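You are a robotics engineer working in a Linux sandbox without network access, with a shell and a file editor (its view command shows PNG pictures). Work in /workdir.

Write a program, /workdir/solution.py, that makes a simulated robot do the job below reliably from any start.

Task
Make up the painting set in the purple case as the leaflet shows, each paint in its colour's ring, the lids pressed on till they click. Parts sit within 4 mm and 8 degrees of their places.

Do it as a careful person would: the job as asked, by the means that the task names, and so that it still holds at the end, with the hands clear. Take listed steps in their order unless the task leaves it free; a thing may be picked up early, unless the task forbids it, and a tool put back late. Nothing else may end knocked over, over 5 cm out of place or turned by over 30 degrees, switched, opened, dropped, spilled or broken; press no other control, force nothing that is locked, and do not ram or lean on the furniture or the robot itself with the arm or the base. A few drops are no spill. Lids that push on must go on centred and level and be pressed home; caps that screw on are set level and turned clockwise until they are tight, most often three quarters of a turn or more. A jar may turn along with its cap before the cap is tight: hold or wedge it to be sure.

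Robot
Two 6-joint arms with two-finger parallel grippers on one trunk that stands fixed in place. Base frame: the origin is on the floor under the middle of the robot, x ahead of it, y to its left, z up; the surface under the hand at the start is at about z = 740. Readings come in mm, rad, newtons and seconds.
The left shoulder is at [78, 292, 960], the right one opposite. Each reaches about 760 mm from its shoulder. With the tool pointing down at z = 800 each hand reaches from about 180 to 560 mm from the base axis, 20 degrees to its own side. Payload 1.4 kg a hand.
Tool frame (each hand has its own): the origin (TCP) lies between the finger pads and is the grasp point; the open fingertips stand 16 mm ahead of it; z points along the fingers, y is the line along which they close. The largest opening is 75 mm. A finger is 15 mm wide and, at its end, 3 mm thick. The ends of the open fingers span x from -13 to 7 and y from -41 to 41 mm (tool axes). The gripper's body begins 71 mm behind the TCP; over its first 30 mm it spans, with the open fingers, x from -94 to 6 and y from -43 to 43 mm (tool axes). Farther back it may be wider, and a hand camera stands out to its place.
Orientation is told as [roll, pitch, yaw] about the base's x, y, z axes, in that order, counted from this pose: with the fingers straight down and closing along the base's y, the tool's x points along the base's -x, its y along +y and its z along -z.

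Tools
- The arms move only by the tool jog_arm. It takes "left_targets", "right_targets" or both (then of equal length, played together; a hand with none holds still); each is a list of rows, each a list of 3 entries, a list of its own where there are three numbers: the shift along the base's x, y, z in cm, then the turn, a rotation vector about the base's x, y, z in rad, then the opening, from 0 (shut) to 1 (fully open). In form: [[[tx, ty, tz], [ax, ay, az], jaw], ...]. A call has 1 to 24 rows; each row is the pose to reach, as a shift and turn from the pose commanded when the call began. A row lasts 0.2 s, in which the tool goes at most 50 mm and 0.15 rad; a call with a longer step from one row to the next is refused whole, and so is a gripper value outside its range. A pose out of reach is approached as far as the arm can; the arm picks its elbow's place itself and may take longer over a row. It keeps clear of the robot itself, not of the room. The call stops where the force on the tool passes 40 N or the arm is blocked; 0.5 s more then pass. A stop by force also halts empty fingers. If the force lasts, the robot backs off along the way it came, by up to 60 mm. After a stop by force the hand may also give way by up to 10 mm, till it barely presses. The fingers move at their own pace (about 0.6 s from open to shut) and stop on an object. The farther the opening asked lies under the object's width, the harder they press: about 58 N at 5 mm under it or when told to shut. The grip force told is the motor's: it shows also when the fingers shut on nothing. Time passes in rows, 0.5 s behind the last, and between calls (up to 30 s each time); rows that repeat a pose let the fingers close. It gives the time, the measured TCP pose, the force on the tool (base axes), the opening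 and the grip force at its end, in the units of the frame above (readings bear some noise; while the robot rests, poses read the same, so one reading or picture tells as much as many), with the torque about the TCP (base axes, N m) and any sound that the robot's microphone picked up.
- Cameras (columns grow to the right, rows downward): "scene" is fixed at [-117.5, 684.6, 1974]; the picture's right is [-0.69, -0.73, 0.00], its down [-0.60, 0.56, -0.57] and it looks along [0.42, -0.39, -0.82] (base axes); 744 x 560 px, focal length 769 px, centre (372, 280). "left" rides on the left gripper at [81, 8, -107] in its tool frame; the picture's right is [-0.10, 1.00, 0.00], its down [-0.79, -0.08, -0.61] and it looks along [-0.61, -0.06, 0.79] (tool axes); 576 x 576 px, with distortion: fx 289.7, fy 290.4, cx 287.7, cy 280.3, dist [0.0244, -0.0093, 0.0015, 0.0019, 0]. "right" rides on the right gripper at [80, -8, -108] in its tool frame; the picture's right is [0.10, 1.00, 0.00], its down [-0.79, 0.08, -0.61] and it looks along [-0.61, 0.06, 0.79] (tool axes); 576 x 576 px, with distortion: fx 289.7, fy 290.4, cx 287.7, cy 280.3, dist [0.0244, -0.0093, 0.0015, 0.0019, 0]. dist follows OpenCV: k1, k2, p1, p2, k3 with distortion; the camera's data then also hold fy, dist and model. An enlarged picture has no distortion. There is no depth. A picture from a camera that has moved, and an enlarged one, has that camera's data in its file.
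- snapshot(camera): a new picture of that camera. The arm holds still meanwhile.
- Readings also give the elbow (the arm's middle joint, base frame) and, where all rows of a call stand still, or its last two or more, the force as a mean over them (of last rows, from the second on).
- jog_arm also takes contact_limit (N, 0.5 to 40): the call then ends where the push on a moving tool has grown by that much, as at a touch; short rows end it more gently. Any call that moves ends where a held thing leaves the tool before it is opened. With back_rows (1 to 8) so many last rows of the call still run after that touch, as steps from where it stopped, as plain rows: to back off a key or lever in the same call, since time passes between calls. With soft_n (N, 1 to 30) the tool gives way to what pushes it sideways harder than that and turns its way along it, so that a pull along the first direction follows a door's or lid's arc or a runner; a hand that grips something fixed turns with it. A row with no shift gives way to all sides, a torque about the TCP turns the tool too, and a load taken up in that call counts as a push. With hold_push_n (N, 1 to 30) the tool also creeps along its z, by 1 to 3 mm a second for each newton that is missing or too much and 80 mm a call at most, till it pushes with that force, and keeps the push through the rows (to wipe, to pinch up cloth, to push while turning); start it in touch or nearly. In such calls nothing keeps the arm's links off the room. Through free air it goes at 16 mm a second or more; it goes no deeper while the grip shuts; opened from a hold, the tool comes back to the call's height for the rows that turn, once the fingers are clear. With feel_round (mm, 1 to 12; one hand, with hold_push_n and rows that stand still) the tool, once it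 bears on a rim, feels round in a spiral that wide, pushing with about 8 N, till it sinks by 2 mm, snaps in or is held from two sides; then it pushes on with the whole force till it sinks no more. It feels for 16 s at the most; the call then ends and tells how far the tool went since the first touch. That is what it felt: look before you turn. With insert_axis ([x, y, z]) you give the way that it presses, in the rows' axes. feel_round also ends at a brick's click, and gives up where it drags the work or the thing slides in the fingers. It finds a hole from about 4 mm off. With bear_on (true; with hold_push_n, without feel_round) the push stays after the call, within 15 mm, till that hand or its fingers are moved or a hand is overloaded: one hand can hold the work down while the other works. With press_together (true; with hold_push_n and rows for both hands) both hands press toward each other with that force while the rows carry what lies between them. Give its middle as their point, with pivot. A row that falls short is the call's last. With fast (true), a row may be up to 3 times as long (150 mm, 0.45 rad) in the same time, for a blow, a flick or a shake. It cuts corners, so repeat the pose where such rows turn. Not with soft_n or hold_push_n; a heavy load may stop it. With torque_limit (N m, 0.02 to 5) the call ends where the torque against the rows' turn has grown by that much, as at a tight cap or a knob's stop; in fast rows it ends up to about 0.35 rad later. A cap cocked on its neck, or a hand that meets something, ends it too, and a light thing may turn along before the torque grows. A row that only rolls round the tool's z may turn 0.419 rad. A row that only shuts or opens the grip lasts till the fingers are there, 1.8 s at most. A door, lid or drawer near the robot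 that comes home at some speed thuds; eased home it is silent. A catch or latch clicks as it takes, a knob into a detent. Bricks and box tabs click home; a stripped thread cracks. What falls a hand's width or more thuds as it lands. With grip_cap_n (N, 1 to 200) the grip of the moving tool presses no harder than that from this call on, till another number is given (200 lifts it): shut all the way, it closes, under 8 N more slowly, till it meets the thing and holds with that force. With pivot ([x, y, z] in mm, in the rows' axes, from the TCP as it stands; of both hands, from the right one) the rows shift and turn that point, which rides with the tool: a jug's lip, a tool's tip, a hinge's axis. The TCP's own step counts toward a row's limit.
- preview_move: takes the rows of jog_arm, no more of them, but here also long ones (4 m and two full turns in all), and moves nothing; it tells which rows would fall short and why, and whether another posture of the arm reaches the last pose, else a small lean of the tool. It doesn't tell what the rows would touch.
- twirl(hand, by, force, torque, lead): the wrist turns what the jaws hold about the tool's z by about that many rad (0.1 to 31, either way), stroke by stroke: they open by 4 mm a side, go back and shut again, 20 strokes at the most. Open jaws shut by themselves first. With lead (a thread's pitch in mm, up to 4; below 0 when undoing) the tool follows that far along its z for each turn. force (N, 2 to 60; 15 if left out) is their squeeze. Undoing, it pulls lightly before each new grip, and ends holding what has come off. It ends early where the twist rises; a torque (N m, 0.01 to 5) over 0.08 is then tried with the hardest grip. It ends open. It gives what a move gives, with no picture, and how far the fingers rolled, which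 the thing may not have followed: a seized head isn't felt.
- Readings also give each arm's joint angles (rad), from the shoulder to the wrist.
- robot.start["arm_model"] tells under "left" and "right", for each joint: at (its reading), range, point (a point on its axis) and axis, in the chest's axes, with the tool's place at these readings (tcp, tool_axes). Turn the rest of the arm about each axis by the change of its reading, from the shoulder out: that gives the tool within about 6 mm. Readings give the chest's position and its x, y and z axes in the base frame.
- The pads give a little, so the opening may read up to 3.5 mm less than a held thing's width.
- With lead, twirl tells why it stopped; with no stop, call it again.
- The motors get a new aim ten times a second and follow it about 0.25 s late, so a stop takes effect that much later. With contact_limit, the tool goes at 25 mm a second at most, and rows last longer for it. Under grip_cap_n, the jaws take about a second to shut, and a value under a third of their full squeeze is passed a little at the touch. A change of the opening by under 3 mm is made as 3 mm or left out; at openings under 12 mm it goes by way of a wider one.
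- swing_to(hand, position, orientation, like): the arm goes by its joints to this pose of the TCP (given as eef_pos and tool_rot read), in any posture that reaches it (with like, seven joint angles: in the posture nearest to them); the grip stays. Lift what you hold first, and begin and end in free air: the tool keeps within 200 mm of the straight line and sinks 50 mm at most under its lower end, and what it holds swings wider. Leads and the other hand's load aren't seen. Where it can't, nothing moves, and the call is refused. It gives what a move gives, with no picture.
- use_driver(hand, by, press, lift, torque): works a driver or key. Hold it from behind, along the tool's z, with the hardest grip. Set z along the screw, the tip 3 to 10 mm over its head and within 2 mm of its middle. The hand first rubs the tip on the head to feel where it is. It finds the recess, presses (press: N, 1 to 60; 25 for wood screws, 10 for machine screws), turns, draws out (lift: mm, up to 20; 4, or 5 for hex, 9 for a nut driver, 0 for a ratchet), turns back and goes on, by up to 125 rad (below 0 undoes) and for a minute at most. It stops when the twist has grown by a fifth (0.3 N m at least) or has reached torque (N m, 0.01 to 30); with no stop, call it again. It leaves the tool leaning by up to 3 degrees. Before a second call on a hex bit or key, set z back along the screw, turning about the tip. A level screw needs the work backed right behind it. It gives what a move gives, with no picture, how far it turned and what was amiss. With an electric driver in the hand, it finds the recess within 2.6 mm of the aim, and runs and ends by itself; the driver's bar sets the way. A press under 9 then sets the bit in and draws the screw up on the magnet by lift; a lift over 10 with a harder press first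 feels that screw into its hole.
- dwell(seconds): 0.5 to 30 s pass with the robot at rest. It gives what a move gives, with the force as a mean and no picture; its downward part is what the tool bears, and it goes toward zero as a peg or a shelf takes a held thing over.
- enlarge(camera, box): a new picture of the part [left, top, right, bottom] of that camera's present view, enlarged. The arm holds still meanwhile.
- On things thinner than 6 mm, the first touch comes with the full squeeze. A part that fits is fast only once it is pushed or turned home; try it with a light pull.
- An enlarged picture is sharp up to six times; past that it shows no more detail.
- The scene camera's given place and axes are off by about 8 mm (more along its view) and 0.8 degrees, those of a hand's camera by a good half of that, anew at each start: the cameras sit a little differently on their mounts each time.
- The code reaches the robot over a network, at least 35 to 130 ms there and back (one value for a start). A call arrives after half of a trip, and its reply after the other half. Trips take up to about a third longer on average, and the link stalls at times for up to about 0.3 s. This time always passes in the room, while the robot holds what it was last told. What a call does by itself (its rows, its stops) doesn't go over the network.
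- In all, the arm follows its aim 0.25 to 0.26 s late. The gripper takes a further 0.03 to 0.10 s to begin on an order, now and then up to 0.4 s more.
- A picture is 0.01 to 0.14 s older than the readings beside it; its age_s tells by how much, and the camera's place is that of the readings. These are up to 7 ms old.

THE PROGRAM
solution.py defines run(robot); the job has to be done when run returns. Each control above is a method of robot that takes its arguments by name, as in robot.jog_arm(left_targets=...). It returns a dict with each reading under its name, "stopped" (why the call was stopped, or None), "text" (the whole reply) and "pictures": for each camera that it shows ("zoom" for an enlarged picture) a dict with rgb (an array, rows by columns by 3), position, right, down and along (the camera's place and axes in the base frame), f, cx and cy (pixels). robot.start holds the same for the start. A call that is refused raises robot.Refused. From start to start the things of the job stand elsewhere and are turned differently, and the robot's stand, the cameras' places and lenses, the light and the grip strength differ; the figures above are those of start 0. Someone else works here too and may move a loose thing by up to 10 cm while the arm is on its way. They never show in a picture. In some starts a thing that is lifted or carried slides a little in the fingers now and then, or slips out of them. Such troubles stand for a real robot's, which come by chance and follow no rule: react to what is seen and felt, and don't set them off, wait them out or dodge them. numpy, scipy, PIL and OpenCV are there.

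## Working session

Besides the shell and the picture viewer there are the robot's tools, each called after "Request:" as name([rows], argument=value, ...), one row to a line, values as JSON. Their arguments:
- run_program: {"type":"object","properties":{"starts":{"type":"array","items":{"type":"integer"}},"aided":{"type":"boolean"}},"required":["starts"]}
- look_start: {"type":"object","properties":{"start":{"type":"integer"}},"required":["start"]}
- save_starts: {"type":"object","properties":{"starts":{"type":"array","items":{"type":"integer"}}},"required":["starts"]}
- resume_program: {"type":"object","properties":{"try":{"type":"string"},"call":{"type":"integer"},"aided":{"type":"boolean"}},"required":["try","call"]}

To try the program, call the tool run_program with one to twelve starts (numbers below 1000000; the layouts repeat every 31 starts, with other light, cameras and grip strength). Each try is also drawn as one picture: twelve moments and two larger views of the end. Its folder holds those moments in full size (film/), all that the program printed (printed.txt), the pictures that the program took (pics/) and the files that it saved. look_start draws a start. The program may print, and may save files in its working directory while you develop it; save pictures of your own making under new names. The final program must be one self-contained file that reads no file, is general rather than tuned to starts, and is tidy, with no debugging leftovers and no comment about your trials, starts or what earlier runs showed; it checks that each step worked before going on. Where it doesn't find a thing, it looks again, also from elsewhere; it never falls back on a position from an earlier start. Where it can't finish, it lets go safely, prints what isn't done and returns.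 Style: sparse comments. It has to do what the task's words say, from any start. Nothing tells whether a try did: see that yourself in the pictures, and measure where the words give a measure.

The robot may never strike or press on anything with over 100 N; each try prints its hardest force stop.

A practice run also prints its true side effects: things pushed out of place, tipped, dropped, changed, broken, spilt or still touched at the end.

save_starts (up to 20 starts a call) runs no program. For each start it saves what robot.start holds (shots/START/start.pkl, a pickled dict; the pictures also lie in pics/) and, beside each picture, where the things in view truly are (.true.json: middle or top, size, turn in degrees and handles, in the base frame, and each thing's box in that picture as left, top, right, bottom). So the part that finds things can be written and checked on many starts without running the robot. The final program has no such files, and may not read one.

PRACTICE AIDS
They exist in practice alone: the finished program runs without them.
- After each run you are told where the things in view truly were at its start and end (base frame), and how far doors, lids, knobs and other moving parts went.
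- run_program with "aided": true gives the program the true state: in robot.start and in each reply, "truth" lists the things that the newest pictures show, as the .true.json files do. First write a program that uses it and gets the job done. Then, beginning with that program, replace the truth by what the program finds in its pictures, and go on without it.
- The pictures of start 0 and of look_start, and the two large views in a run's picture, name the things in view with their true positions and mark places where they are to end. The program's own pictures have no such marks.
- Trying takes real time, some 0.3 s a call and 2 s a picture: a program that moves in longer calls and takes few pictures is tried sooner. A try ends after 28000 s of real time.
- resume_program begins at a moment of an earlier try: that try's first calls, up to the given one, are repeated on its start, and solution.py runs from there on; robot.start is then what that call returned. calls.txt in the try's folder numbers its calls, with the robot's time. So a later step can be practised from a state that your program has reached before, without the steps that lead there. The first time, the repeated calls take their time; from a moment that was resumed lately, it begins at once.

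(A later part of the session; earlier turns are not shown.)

View /tmp/m.png

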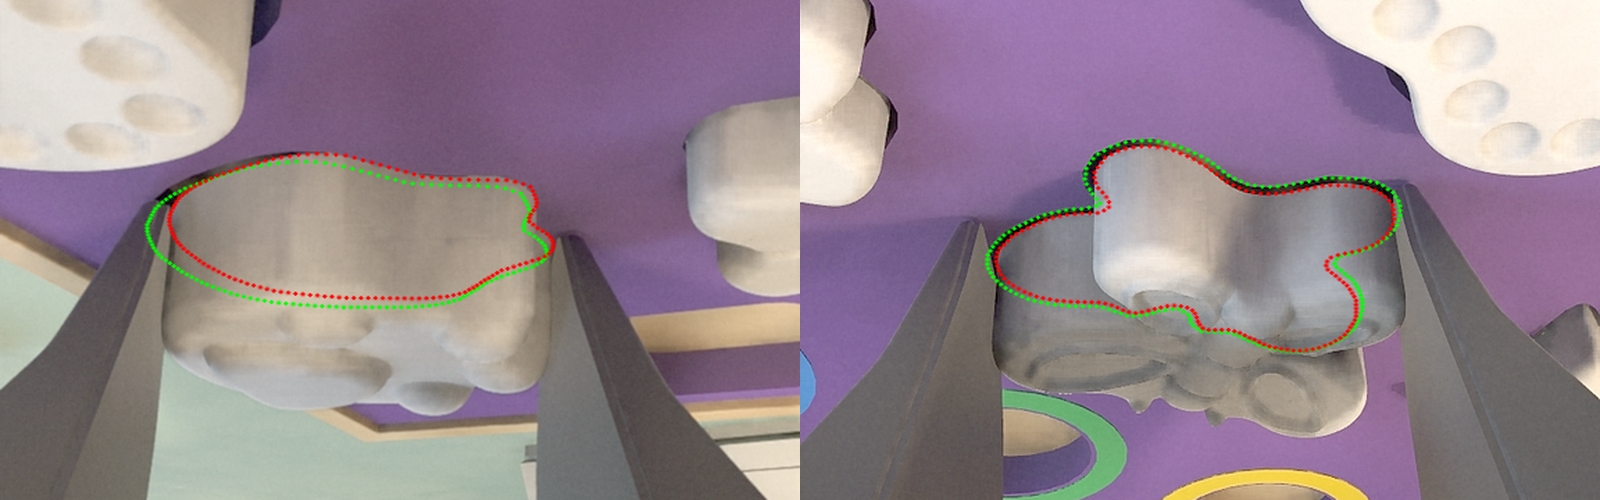

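```bash
cd /workdir && ls dev dev/src* | head -120 && wc -l src/*.py 2>/dev/null || wc -l dev/src/*.py
```

```text
dev:
__pycache__
bm.py
bm2.py
bs.py
bs2.py
build.py
bv.py
bx.py
by.py
by2.py
by3.py
by4.py
c1.py
c2.py
c3.py
c4.py
c5.py
c6.py
c7.py
cal.pkl
cam.py
cl.py
common.py
core.py
cr.py
d1.py
drv.py
ds.py
e1.py
e2.py
e3.py
e4.py
e5.py
e6.py
e7.py
eb.py
ed.py
ed_.py
ef.py
f1.py
far.py
ff.py
fing.pkl
g1.py
gs.py
head.py
ih.py
ih2.py
ih3.py
k1.py
k2.py
k3.py
kin.py
l1.py
l2.py
l3.py
l4.py
l5.py
l6.py
l7.py
lf.py
lim.py
lp.py
lp2.py
lp3.py
lw.py
ly.py
m1.py
m2.py
m3.py
m4.py
m5.py
mkshapes.py
mont.py
ms.py
nb.py
nn.sh
oor.py
p1.py
p2.py
p3.py
p4.py
p5.py
pb.py
pf.py
pf2.py
ph.py
pk.py
plot.py
pockets.pkl
pp.py
q1.py
q2.py
rec.py
rp.py
se.py
sl.py
src_018
src_022
src_024
src_025
src_026
src_027
src_old
st.py
st2.py
sv.py
tail.py
tm.py
tr.py
x_body.py
x_body2.py
x_drag.py
x_peek.py
x_rows.py
z1.py
z2.py
z3.py
z4.py
   124 src/10_base.py
    30 src/15_shapes.py
   152 src/20_view.py
   145 src/30_case.py
    75 src/35_gripper.py
   358 src/36_parts.py
   183 src/40_arm.py
   194 src/50_rig.py
   187 src/55_world.py
   230 src/57_plan.py
   218 src/60_sight.py
   490 src/70_job.py
  2386 total
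```

```bash
cd /workdir && cat src/10_base.py && cut -c1-200 src/15_shapes.py && cat src/20_view.py src/30_case.py
```

```text
import contextlib
import copy
import itertools

import numpy as np
import cv2
from scipy.optimize import least_squares
from scipy.spatial.transform import Rotation

TABLE = 740.0
SIDE = {"left": 1.0, "right": -1.0}
DOWN = np.diag([-1.0, 1.0, -1.0])
DEG = np.pi / 180
UP = np.array([0.0, 0.0, 1.0])


def turn(axis, a):
    R = np.zeros(np.shape(a) + (3, 3))
    i, j = (axis + 1) % 3, (axis + 2) % 3
    R[..., axis, axis] = 1
    R[..., i, i] = R[..., j, j] = np.cos(a)
    R[..., j, i], R[..., i, j] = np.sin(a), -np.sin(a)
    return R


def rx(a):
    return turn(0, a)


def ry(a):
    return turn(1, a)


def rz(a):
    return turn(2, a)


def expm(v):
    return cv2.Rodrigues(np.asarray(v, float))[0]


def logm(R):
    return Rotation.from_matrix(R).as_rotvec()


def vec(*parts):
    return np.stack(np.broadcast_arrays(*parts), -1).astype(float)


def pose(p=(0, 0, 0), R=np.eye(3)):
    T = np.zeros(np.broadcast_shapes(np.shape(p)[:-1], R.shape[:-2]) + (4, 4))
    T[..., :3, :3], T[..., :3, 3], T[..., 3, 3] = R, p, 1
    return T


def flat(x, y, yaw=0.0, z=TABLE):
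    return pose(vec(x, y, z), rz(yaw))


def raised(T, dz):
    return pose(vec(0, 0, dz)) @ T


def inv(T):
    R = T[..., :3, :3].swapaxes(-1, -2)
    return pose(-(R @ T[..., :3, 3:])[..., 0], R)


def apply(T, P):
    if T.ndim == 2:
        return np.asarray(P) @ T[:3, :3].T + T[:3, 3]
    return np.asarray(P) @ T[..., :3, :3].swapaxes(-1, -2) + T[..., None, :3, 3]


def nudged(T, x):
    """T shifted by x[:3] and turned about its own origin by x[3:], both in the outer frame."""
    return pose(T[:3, 3] + x[:3], expm(x[3:]) @ T[:3, :3])


def between(A, B):
    return np.r_[B[:3, 3] - A[:3, 3], logm(B[:3, :3] @ A[:3, :3].T)]


def yaw_of(T):
    return np.arctan2(T[..., 1, 0] - T[..., 0, 1], T[..., 0, 0] + T[..., 1, 1])


def wrap(a, period=2 * np.pi):
    return (a + period / 2) % period - period / 2


def norm(v):
    return np.linalg.norm(v, axis=-1)


def unit(v):
    return v / (norm(v)[..., None] + 1e-12)


def lifted(P, z):
    return np.c_[P, np.broadcast_to(z, len(P))]


def circle(r, n=48):
    a = np.arange(n) * 2 * np.pi / n
    return r * np.c_[np.cos(a), np.sin(a)]


def resample(P, step):
    Q = np.r_[P, P[:1]]
    s = np.r_[0, np.cumsum(norm(np.diff(Q, axis=0)))]
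    t = np.linspace(0, s[-1], int(round(s[-1] / step)), endpoint=False)
    return np.c_[np.interp(t, s, Q[:, 0]), np.interp(t, s, Q[:, 1])]


def outward(P):
    t = unit(np.roll(P, -1, 0) - np.roll(P, 1, 0))
    return np.c_[t[:, 1], -t[:, 0]]


def outline(text):
    return np.array(text.split(), float).reshape(-1, 2) / 10


# Outlines about their middles, as x y pairs in tenths of a millimetre.
POCKETS = {
    "star": """-4 234 -13 230 -20 223 -60 154 -87 125 -123 106 -206 88 -222 77 -224 72 -224 63 -215 45 -165 -11
        -146 -46 -140 -85 -146 -169 -142 -184 -135 -191 -131 -192 -121 -191 -37 -159 2 -153 41 -160 109 -191
        124 -194 134 -193 142 -187 147 -168 139 -88 144 -49 165 -9 221 55 224 64 223 74 217 82 208 86 130
        103 90 123 62 151 18 224 6 232""",
    "butterfly": """233 187 221 196 198 206 168 210 153 210 120 200 67 172 27 175 17 173 6 164 -16 130 -24 124 -33 120
        -43 120 -47 122 -71 147 -80 152 -90 154 -100 152 -124 135 -129 133 -198 141 -238 133 -263 117 -278
        97 -287 74 -290 49 -288 35 -274 -3 -242 -41 -208 -62 -156 -78 -152 -81 -150 -85 -151 -90 -179 -126
        -184 -140 -186 -154 -184 -174 -178 -193 -169 -206 -152 -224 -140 -232 -121 -239 -96 -240 -81 -236
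        -41 -217 3 -169 16 -160 34 -152 64 -152 112 -165 152 -167 181 -161 210 -142 226 -117 231 -103 229
        -68 225 -59 212 -43 186 -29 179 -23 179 -18 182 -14 211 6 234 32 239 41 259 87 263 132 262 141 250
        169""",
    "daisy": """116 197 88 208 63 209 54 206 7 177 -3 176 -54 207 -64 208 -89 207 -103 204 -121 194 -132 185 -145
        169 -153 146 -150 96 -152 87 -160 81 -196 65 -215 48 -223 30 -228 16 -228 -14 -221 -38 -206 -58 -198
        -64 -157 -83 -154 -86 -151 -96 -153 -146 -151 -155 -137 -182 -118 -198 -90 -209 -60 -209 -46 -204 -9
        -179 1 -176 10 -180 52 -207 86 -209 96 -207 119 -197 144 -172 154 -144 150 -89 157 -83 198 -64 216
        -47 227 -19 228 11 227 21 220 40 211 51 196 64 159 80 152 87 150 96 151 151 149 161 139 178 125 192""",
    "frog": """261 8 252 31 244 44 179 106 139 181 132 188 116 199 82 209 58 208 48 205 4 181 -5 178 -15 177 -48
        188 -70 199 -104 204 -119 200 -127 195 -156 167 -161 159 -174 111 -183 93 -239 43 -248 32 -261 4
        -264 -35 -256 -69 -236 -104 -208 -132 -174 -154 -124 -175 -94 -181 -15 -187 50 -183 104 -174 156
        -157 196 -136 231 -108 248 -83 259 -61 264 -36 264 -11""",
    "heart": """-82 270 -116 262 -157 243 -192 215 -218 185 -241 146 -256 104 -264 65 -265 15 -256 -45 -239 -97 -212
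        -156 -183 -203 -150 -240 -113 -274 -81 -289 -42 -293 16 -278 87 -240 156 -191 216 -138 250 -95 275
        -46 289 8 291 62 286 97 273 135 248 166 228 181 171 201 81 206 2 257 -42 269""",
    "paw": """-64 251 -81 241 -91 230 -109 184 -128 148 -194 95 -201 88 -214 61 -218 46 -221 12 -216 -28 -206 -77
        -191 -119 -170 -153 -136 -189 -115 -204 -75 -224 -46 -232 8 -236 53 -230 91 -217 124 -195 141 -177
        170 -130 184 -104 218 -5 221 30 218 50 213 64 205 76 158 135 134 200 126 212 105 226 86 231 61 232
        27 222 18 222 -6 240 -15 245 -54 252""",
}


def given_pose(picture):
    u, _, vt = np.linalg.svd(np.array([picture["right"], picture["down"], picture["along"]]).T)
    return pose(picture["position"], u @ vt)


class View:
    """An undistorted picture. Camera poses are given apart from it, as frame-from-camera."""

    def __init__(self, picture, name=None, white=(5.44, 5.42, 5.34)):
        self.name, self.rgb, self.given = name, picture["rgb"], given_pose(picture)
        self.f = picture["f"]
        self.centre = np.array([picture["cx"], picture["cy"]]) - 0.5
        self.size = np.array(self.rgb.shape[1::-1])
        self.smooth = cv2.GaussianBlur(self.rgb.astype(np.float32), (0, 0), 0.8)
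        self.log = np.log(self.smooth + 10)
        self.hidden = np.zeros(self.rgb.shape[:2], np.uint8)
        self.white = white_of(self.log[::4, ::4], white)
        self.light = self.white.mean()

    def about(self, cam, P, radius):
        """A copy whose white has the tint of the light round a point."""
        view = copy.copy(self)
        u = self.project(cam, P + vec(*np.mgrid[-1:1:70j, -1:1:70j], 0) * radius)
        view.white = self.light + chroma(white_of(sample(self.log, u)[self.shows(u)], self.white))
        return view

    def project(self, cam, P):
        v = (np.asarray(P) - cam[:3, 3]) @ cam[:3, :3]
        return self.f * v[..., :2] / np.maximum(v[..., 2:], 1e-3) + self.centre

    def rays(self, cam, u):
        u = np.asarray(u, float)
        return np.concatenate([(u - self.centre) / self.f, np.ones(u.shape[:-1] + (1,))], -1) @ cam[:3, :3].T

    def ground(self, cam, u, z):
        d = self.rays(cam, u)
        return cam[:3, 3] + d * (z - cam[2, 3]) / np.minimum(d[..., 2:], -1e-3)

    def plan_view(self, cam, z, low, high, step):
        """The log colours on a level grid (rows along y), where they show, and the grid's points."""
        X, Y = np.meshgrid(np.arange(low[0], high[0], step), np.arange(low[1], high[1], step))
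        P = vec(X, Y, z)
        u = self.project(cam, P)
        return sample(self.log, u), self.shows(u), P

    def shows(self, u, margin=2):
        ok = ((u > margin) & (u < self.size - 1 - margin)).all(-1)
        i = np.where(ok[..., None], u, 0).astype(int)
        return ok & (self.hidden[i[..., 1], i[..., 0]] == 0)

    def hide(self, u, grow=0, mask=None):
        mask = self.hidden if mask is None else mask
        hull = cv2.convexHull(np.clip(u, -9000, 9000).round().astype(np.int32))
        cv2.fillConvexPoly(mask, hull, 1)
        if grow:
            cv2.polylines(mask, [hull], True, 1, int(2 * grow) + 1)

    def slopes(self, cam, P, n):
        """How far points move along the picture normals n per unit of their own shift."""
        v = (P - cam[:3, 3]) @ cam[:3, :3]
        g = np.c_[n, -(n * v[:, :2]).sum(1) / v[:, 2]] * self.f / v[:, 2:]
        return g @ cam[:3, :3].T

    def normals(self, cam, P, along, across):
        u = self.project(cam, P)
        t = unit(self.project(cam, P + 0.1 * along) - u)
        n = np.c_[t[:, 1], -t[:, 0]]
        side = ((self.project(cam, P + 0.1 * across) - u) * n).sum(1)
        return u, n * np.where(side < 0, -1, 1)[:, None]


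def sample(image, u):
    u = np.clip(u, -1e4, 1e4).astype(np.float32)
    return cv2.remap(image, u[..., 0], u[..., 1], cv2.INTER_LINEAR, borderMode=cv2.BORDER_REPLICATE)


def peak(g, k):
    i = np.arange(len(k))
    k = np.clip(k, 1, g.shape[1] - 2)
    a, b, c = g[i, k - 1], g[i, k], g[i, k + 1]
    return k + np.clip(0.5 * (a - c) / np.minimum(a - 2 * b + c, -1e-9), -1, 1)


def scan(view, u, n, reach, measure):
    """Along each normal, the place where a measure of the log colour rises most.

    Gives its offset in pixels, its strength and the log colours before and behind it."""
    s = np.arange(-reach - 3, reach + 3.1, 0.5)
    line, beside = u[:, None] + s[None, :, None] * n[:, None], 1.3 * n[:, None, ::-1] * [1, -1]
    values = sum(sample(view.smooth, line + k * beside) for k in (-1, 0, 1)) / 3
    logs = np.log(values + 10)
    level = measure(logs)
    step = (level[:, 6:] - level[:, :-6])[:, 3:-3]
    k = (step * (1 - 0.35 * (s[6:-6] / reach) ** 2)).argmax(1)
    i = np.arange(len(k))
    sharp = norm(values[:, 2:] - values[:, :-2])
    near = abs(np.arange(sharp.shape[1]) - (k + 5)[:, None]) <= 3
    at = peak(sharp, (sharp * near).argmax(1))
    return s[0] + 0.5 * (at + 1), step[i, k], logs[i, k], logs[i, k + 12]


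def ridges(view, u, n, reach, most=4):
    """Along each normal, the offsets of the sharpest changes of colour, with weights from 0 to 1."""
    s = np.arange(-reach - 1, reach + 1.1, 0.5)
    line, beside = u[:, None] + s[None, :, None] * n[:, None], 1.3 * n[:, None, ::-1] * [1, -1]
    values = sum(sample(view.smooth, line + k * beside) for k in (-1, 0, 1)) / 3
    sharp = norm(values[:, 2:] - values[:, :-2])
    tops = np.pad((sharp[:, 1:-1] > sharp[:, 2:]) & (sharp[:, 1:-1] >= sharp[:, :-2]), ((0, 0), (1, 1))) * sharp
    order = np.argsort(-tops, 1)[:, :most]
    strength = np.take_along_axis(tops, order, 1)
    offsets = s[0] + 0.5 * (vec(*[peak(sharp, k) for k in order.T]) + 1)
    return offsets, strength ** 2 / (strength ** 2 + 6 ** 2)


def chroma(logs):
    return logs - logs.mean(-1, keepdims=True)


def greenness(logs):
    return logs[..., 1] - (logs[..., 0] + logs[..., 2]) / 2


def table_green(logs):
    return (abs(greenness(logs) - 0.18) < 0.09) & (logs[..., 1] > logs[..., 0])


def white_of(logs, otherwise):
    """The log colour that white has in the light which falls on the table."""
    table = logs[table_green(logs) & (logs.mean(-1) > 4.3)]
    if len(table) < 1200:
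        return np.array(otherwise)
    return np.percentile(table.mean(1), 65) + 0.28 + np.median(chroma(table), 0) + [0.07, -0.11, 0.04]


def purpleness(logs):
    return np.minimum(logs[..., 0], logs[..., 2]) - logs[..., 1]


def robust_step(J, r, prior, pull, scale):
    """One reweighted least-squares step for J x = r, with a prior that pulls toward x = pull."""
    w = 1 / (1 + (r / (4 * scale)) ** 2)
    for _ in range(5):
        H = J.T @ (J * w[:, None]) / scale ** 2
        x = np.linalg.solve(H + prior, J.T @ (w * r) / scale ** 2 + prior @ pull)
        w = 1 / (1 + ((r - J @ x) / (1.5 * scale)) ** 2) ** 2
    return x, H, r - J @ x


def stiffness(mm, deg):
    return np.diag(1 / np.r_[np.broadcast_to(mm, 3), np.broadcast_to(deg, 3) * DEG] ** 2)


# The case in its own frame: x along the row of rings, y toward it, z from the table.
FLOOR, FOAM, RING, RIM = 8.0, 16.0, 16.3, 17.6
FIGURES = {"star": (-68, 3), "butterfly": (0, 3), "daisy": (68, 3),
           "frog": (-68, -61), "heart": (0, -61), "paw": (68, -61)}
PAINTS = {"red": (-112, 68), "yellow": (-56, 68), "green": (0, 68), "blue": (56, 68), "pink": (112, 68)}
SLOTS = {"slot 1": (-128, -28), "slot 2": (128, -28)}
COLOURS = {"red": (205, 50, 45), "yellow": (225, 185, 40), "green": (60, 155, 75), "blue": (60, 125, 195),
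           "pink": (235, 130, 155), "wood": (170, 130, 75), "foam": (100, 55, 125), "handle": (210, 65, 85), "white": (200, 200, 200)}
TINT = {k: chroma(np.log(np.add(c, 10.0))) for k, c in COLOURS.items()}


def slot_outline():
    a = np.linspace(0, np.pi / 2, 5)
    quarter = np.r_[np.c_[15 + 6 * np.cos(a), 11 + 6 * np.sin(a)], [[5.75, 17], [5.75, 63.7]]]
    half = np.r_[quarter, quarter[::-1] * [-1, 1]]
    return np.r_[half, -half]


class CaseModel:
    GRID = 0.25

    def __init__(self):
        self.holes = {k: outline(POCKETS[k]) + c for k, c in FIGURES.items()}
        self.holes.update({k: slot_outline() + c for k, c in SLOTS.items()})
        self.holes.update({k: circle(15.7) + c for k, c in PAINTS.items()})
        cut = np.zeros((int(216 / self.GRID), int(328 / self.GRID)), np.uint8)
        for P in self.holes.values():
            cv2.fillPoly(cut, [np.round(self.cell(P) * 16).astype(np.int32)], 1, shift=4)
        self.inside = cv2.distanceTransform(cut, cv2.DIST_L2, 5) * self.GRID
        self.lips = {k: (resample(P, 2.5), outward(resample(P, 2.5))) for k, P in self.holes.items()}

    def cell(self, P):
        return (P[..., :2] + [164, 108]) / self.GRID - 0.5

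    def depth_in_hole(self, P):
        return sample(self.inside, self.cell(P).reshape(-1, P.shape[-2], 2)).reshape(P.shape[:-1])

    def purple(self, P, eye):
        """Whether the foam is what shows at the points P of its top, seen from eye."""
        below = P + (P - eye) * (FOAM - FLOOR) / (eye[2] - FOAM)
        ok = (abs(P[..., :2]) < [154, 98]).all(-1)
        ok &= (self.depth_in_hole(P) == 0) | (self.depth_in_hole(below) == 0)
        for c in PAINTS.values():
            ok &= abs(norm(P[..., :2] - c) - 19) > 3
        return ok

    def edges(self, eye, filled):
        """The foam's borders that show from eye: points, directions into the foam, colours beyond."""
        parts = [(lifted(circle(22, 40) + c, RING), circle(1, 40), k) for k, c in PAINTS.items()]
        for axis, half, length in ((0, 154, 98), (1, 98, 154)):
            for sign in (-1, 1):
                P = np.zeros((length // 2, 2))
                P[:, axis], P[:, 1 - axis] = sign * half, np.linspace(4 - length, length - 4, len(P))
                N = np.zeros_like(P)
                N[:, axis] = -sign
                parts.append((lifted(P, RIM if eye[axis] * sign > half else FOAM), N, "wood"))
        for name, (P, N) in self.lips.items():
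            if name in filled or name in PAINTS:
                continue
            far = ((P - eye[:2]) * N).sum(1) > 0
            z = np.where(far, FLOOR, FOAM)
            other = lifted(P, z) + (lifted(P, z) - eye) * ((FOAM + FLOOR - 2 * z) / (z - eye[2]))[:, None]
            ok = self.depth_in_hole(other - lifted(N, 0)) > 1
            parts.append((lifted(P, z)[ok], N[ok], "wood"))
        return (np.concatenate([p[0] for p in parts]), lifted(np.concatenate([p[1] for p in parts]), 0),
                np.concatenate([np.tile(TINT[p[2]], (len(p[0]), 1)) for p in parts]))


CASE = CaseModel()


def align_case_roughly(view, cam, prior):
    """Brings the camera's pose in the case's frame near by matching blurred maps of purple."""
    seen = np.clip((purpleness(view.log) - 0.12) / 0.16, 0, 1).astype(np.float32)
    first = cam
    X, Y = np.meshgrid(np.arange(-210, 211, 3.0), np.arange(-156, 157, 3.0))
    P = np.stack([X, Y, np.full_like(X, FOAM)], -1)
    for blur in (7, 7, 7, 4, 4, 4, 4, 2.5, 2.5, 2.5, 1.5, 1.5):
        u = view.project(cam, P)
        ok = view.shows(u).astype(np.float32)
        if ok.sum() < 300:
            break
        cover = cv2.GaussianBlur(ok, (0, 0), blur) + 1e-3
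        have, want = [cv2.GaussianBlur(m * ok, (0, 0), blur) / cover
                      for m in (sample(seen, u), CASE.purple(P, cam[:3, 3]).astype(np.float32))]
        gy, gx = np.gradient((have + want) / 2, 3.0)
        use = (ok > 0) & (cover > 0.5)
        d = P[use] - cam[:3, 3]
        g = np.c_[gx[use], gy[use], -(gx[use] * d[:, 0] + gy[use] * d[:, 1]) / d[:, 2]]
        x = robust_step(np.c_[g, np.cross(d, g)], (have - want)[use], prior * blur ** 2,
                        between(cam, first), 0.2)[0]
        cam = nudged(cam, x)
    return cam


def align_case(view, cam, prior, filled=(), reaches=(9, 6, 4, 3), start=None):
    """Fits the camera's pose in the case's frame to the foam's borders.

    Gives the pose, its information matrix, and the count and share of the border points that agree."""
    first, H, good, share = cam, np.zeros((6, 6)), 0, 0.0
    cam = cam if start is None else start
    for reach in reaches:
        P, N, beyond = CASE.edges(cam[:3, 3], filled)
        u, n = view.normals(cam, P, np.cross(UP, N), N)
        shown = view.shows(u) & view.shows(u + 3 * n) & view.shows(u - 3 * n)
        if shown.sum() < 20:
            return cam, H, 0, 0.0
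        P, u, n, beyond = P[shown], u[shown], n[shown], beyond[shown]
        change = unit(TINT["foam"] - beyond)
        offset, strength, before, behind = scan(view, u, n, reach, lambda c: (c * change[:, None]).sum(2))
        ok = (strength > 0.1) & (purpleness(behind) > 0.08)
        ok &= (unit(chroma(before)) * unit(beyond)).sum(1) > 0.3
        if ok.sum() < 20:
            return cam, H, 0, 0.0
        g = view.slopes(cam, P[ok], n[ok])
        x, H, r = robust_step(-np.c_[g, np.cross(P[ok] - cam[:3, 3], g)], offset[ok], prior,
                              between(cam, first), max(0.6, reach / 5))
        cam = nudged(cam, x)
        good = int((abs(r) < 1).sum())
        share = good / shown.sum()
    return cam, H / 4, good, share


def find_case(view, cam):
    """Searches the whole table; gives the case's pose or None."""
    logs, shown, P = view.plan_view(cam, TABLE + FOAM, (0, -700), (1000, 700), 5.0)
    seen = np.where(shown, np.where(purpleness(logs) > 0.2, 1, -1), 0).astype(np.float32)
    grid = vec(*np.meshgrid(np.arange(-210, 211, 5.0), np.arange(-210, 211, 5.0)), FOAM)
    guesses = []
    for yaw in np.arange(0, 360, 6) * DEG:
        Q = grid @ rz(yaw)
        template = np.where(CASE.purple(Q, np.array([0, 0, 1e6])), 1, -0.3 * (abs(Q[..., :2]) < [180, 124]).all(-1))
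        score = cv2.filter2D(seen, -1, template.astype(np.float32), borderType=cv2.BORDER_CONSTANT)
        guesses.append((score.max(), *P.reshape(-1, 3)[score.argmax(), :2], yaw))
    best, most = None, 0
    for _, x, y, yaw in sorted(guesses, reverse=True)[:2]:
        for case in (flat(x, y, yaw), flat(x, y, yaw + np.pi)):
            eye = align_case_roughly(view, inv(case) @ cam, stiffness(40, 3))
            eye, _, good, share = align_case(view, eye, stiffness(15, 1), reaches=(4, 3, 2))
            if good > max(most, 100) and share > 0.35:
                middle = view.ground(cam, view.project(eye, np.array([[0, 0, FOAM], [100, 0, FOAM]])), TABLE + FOAM)
                best, most = flat(*middle[0, :2], np.arctan2(*(middle[1] - middle[0])[1::-1])), good
    return best
```

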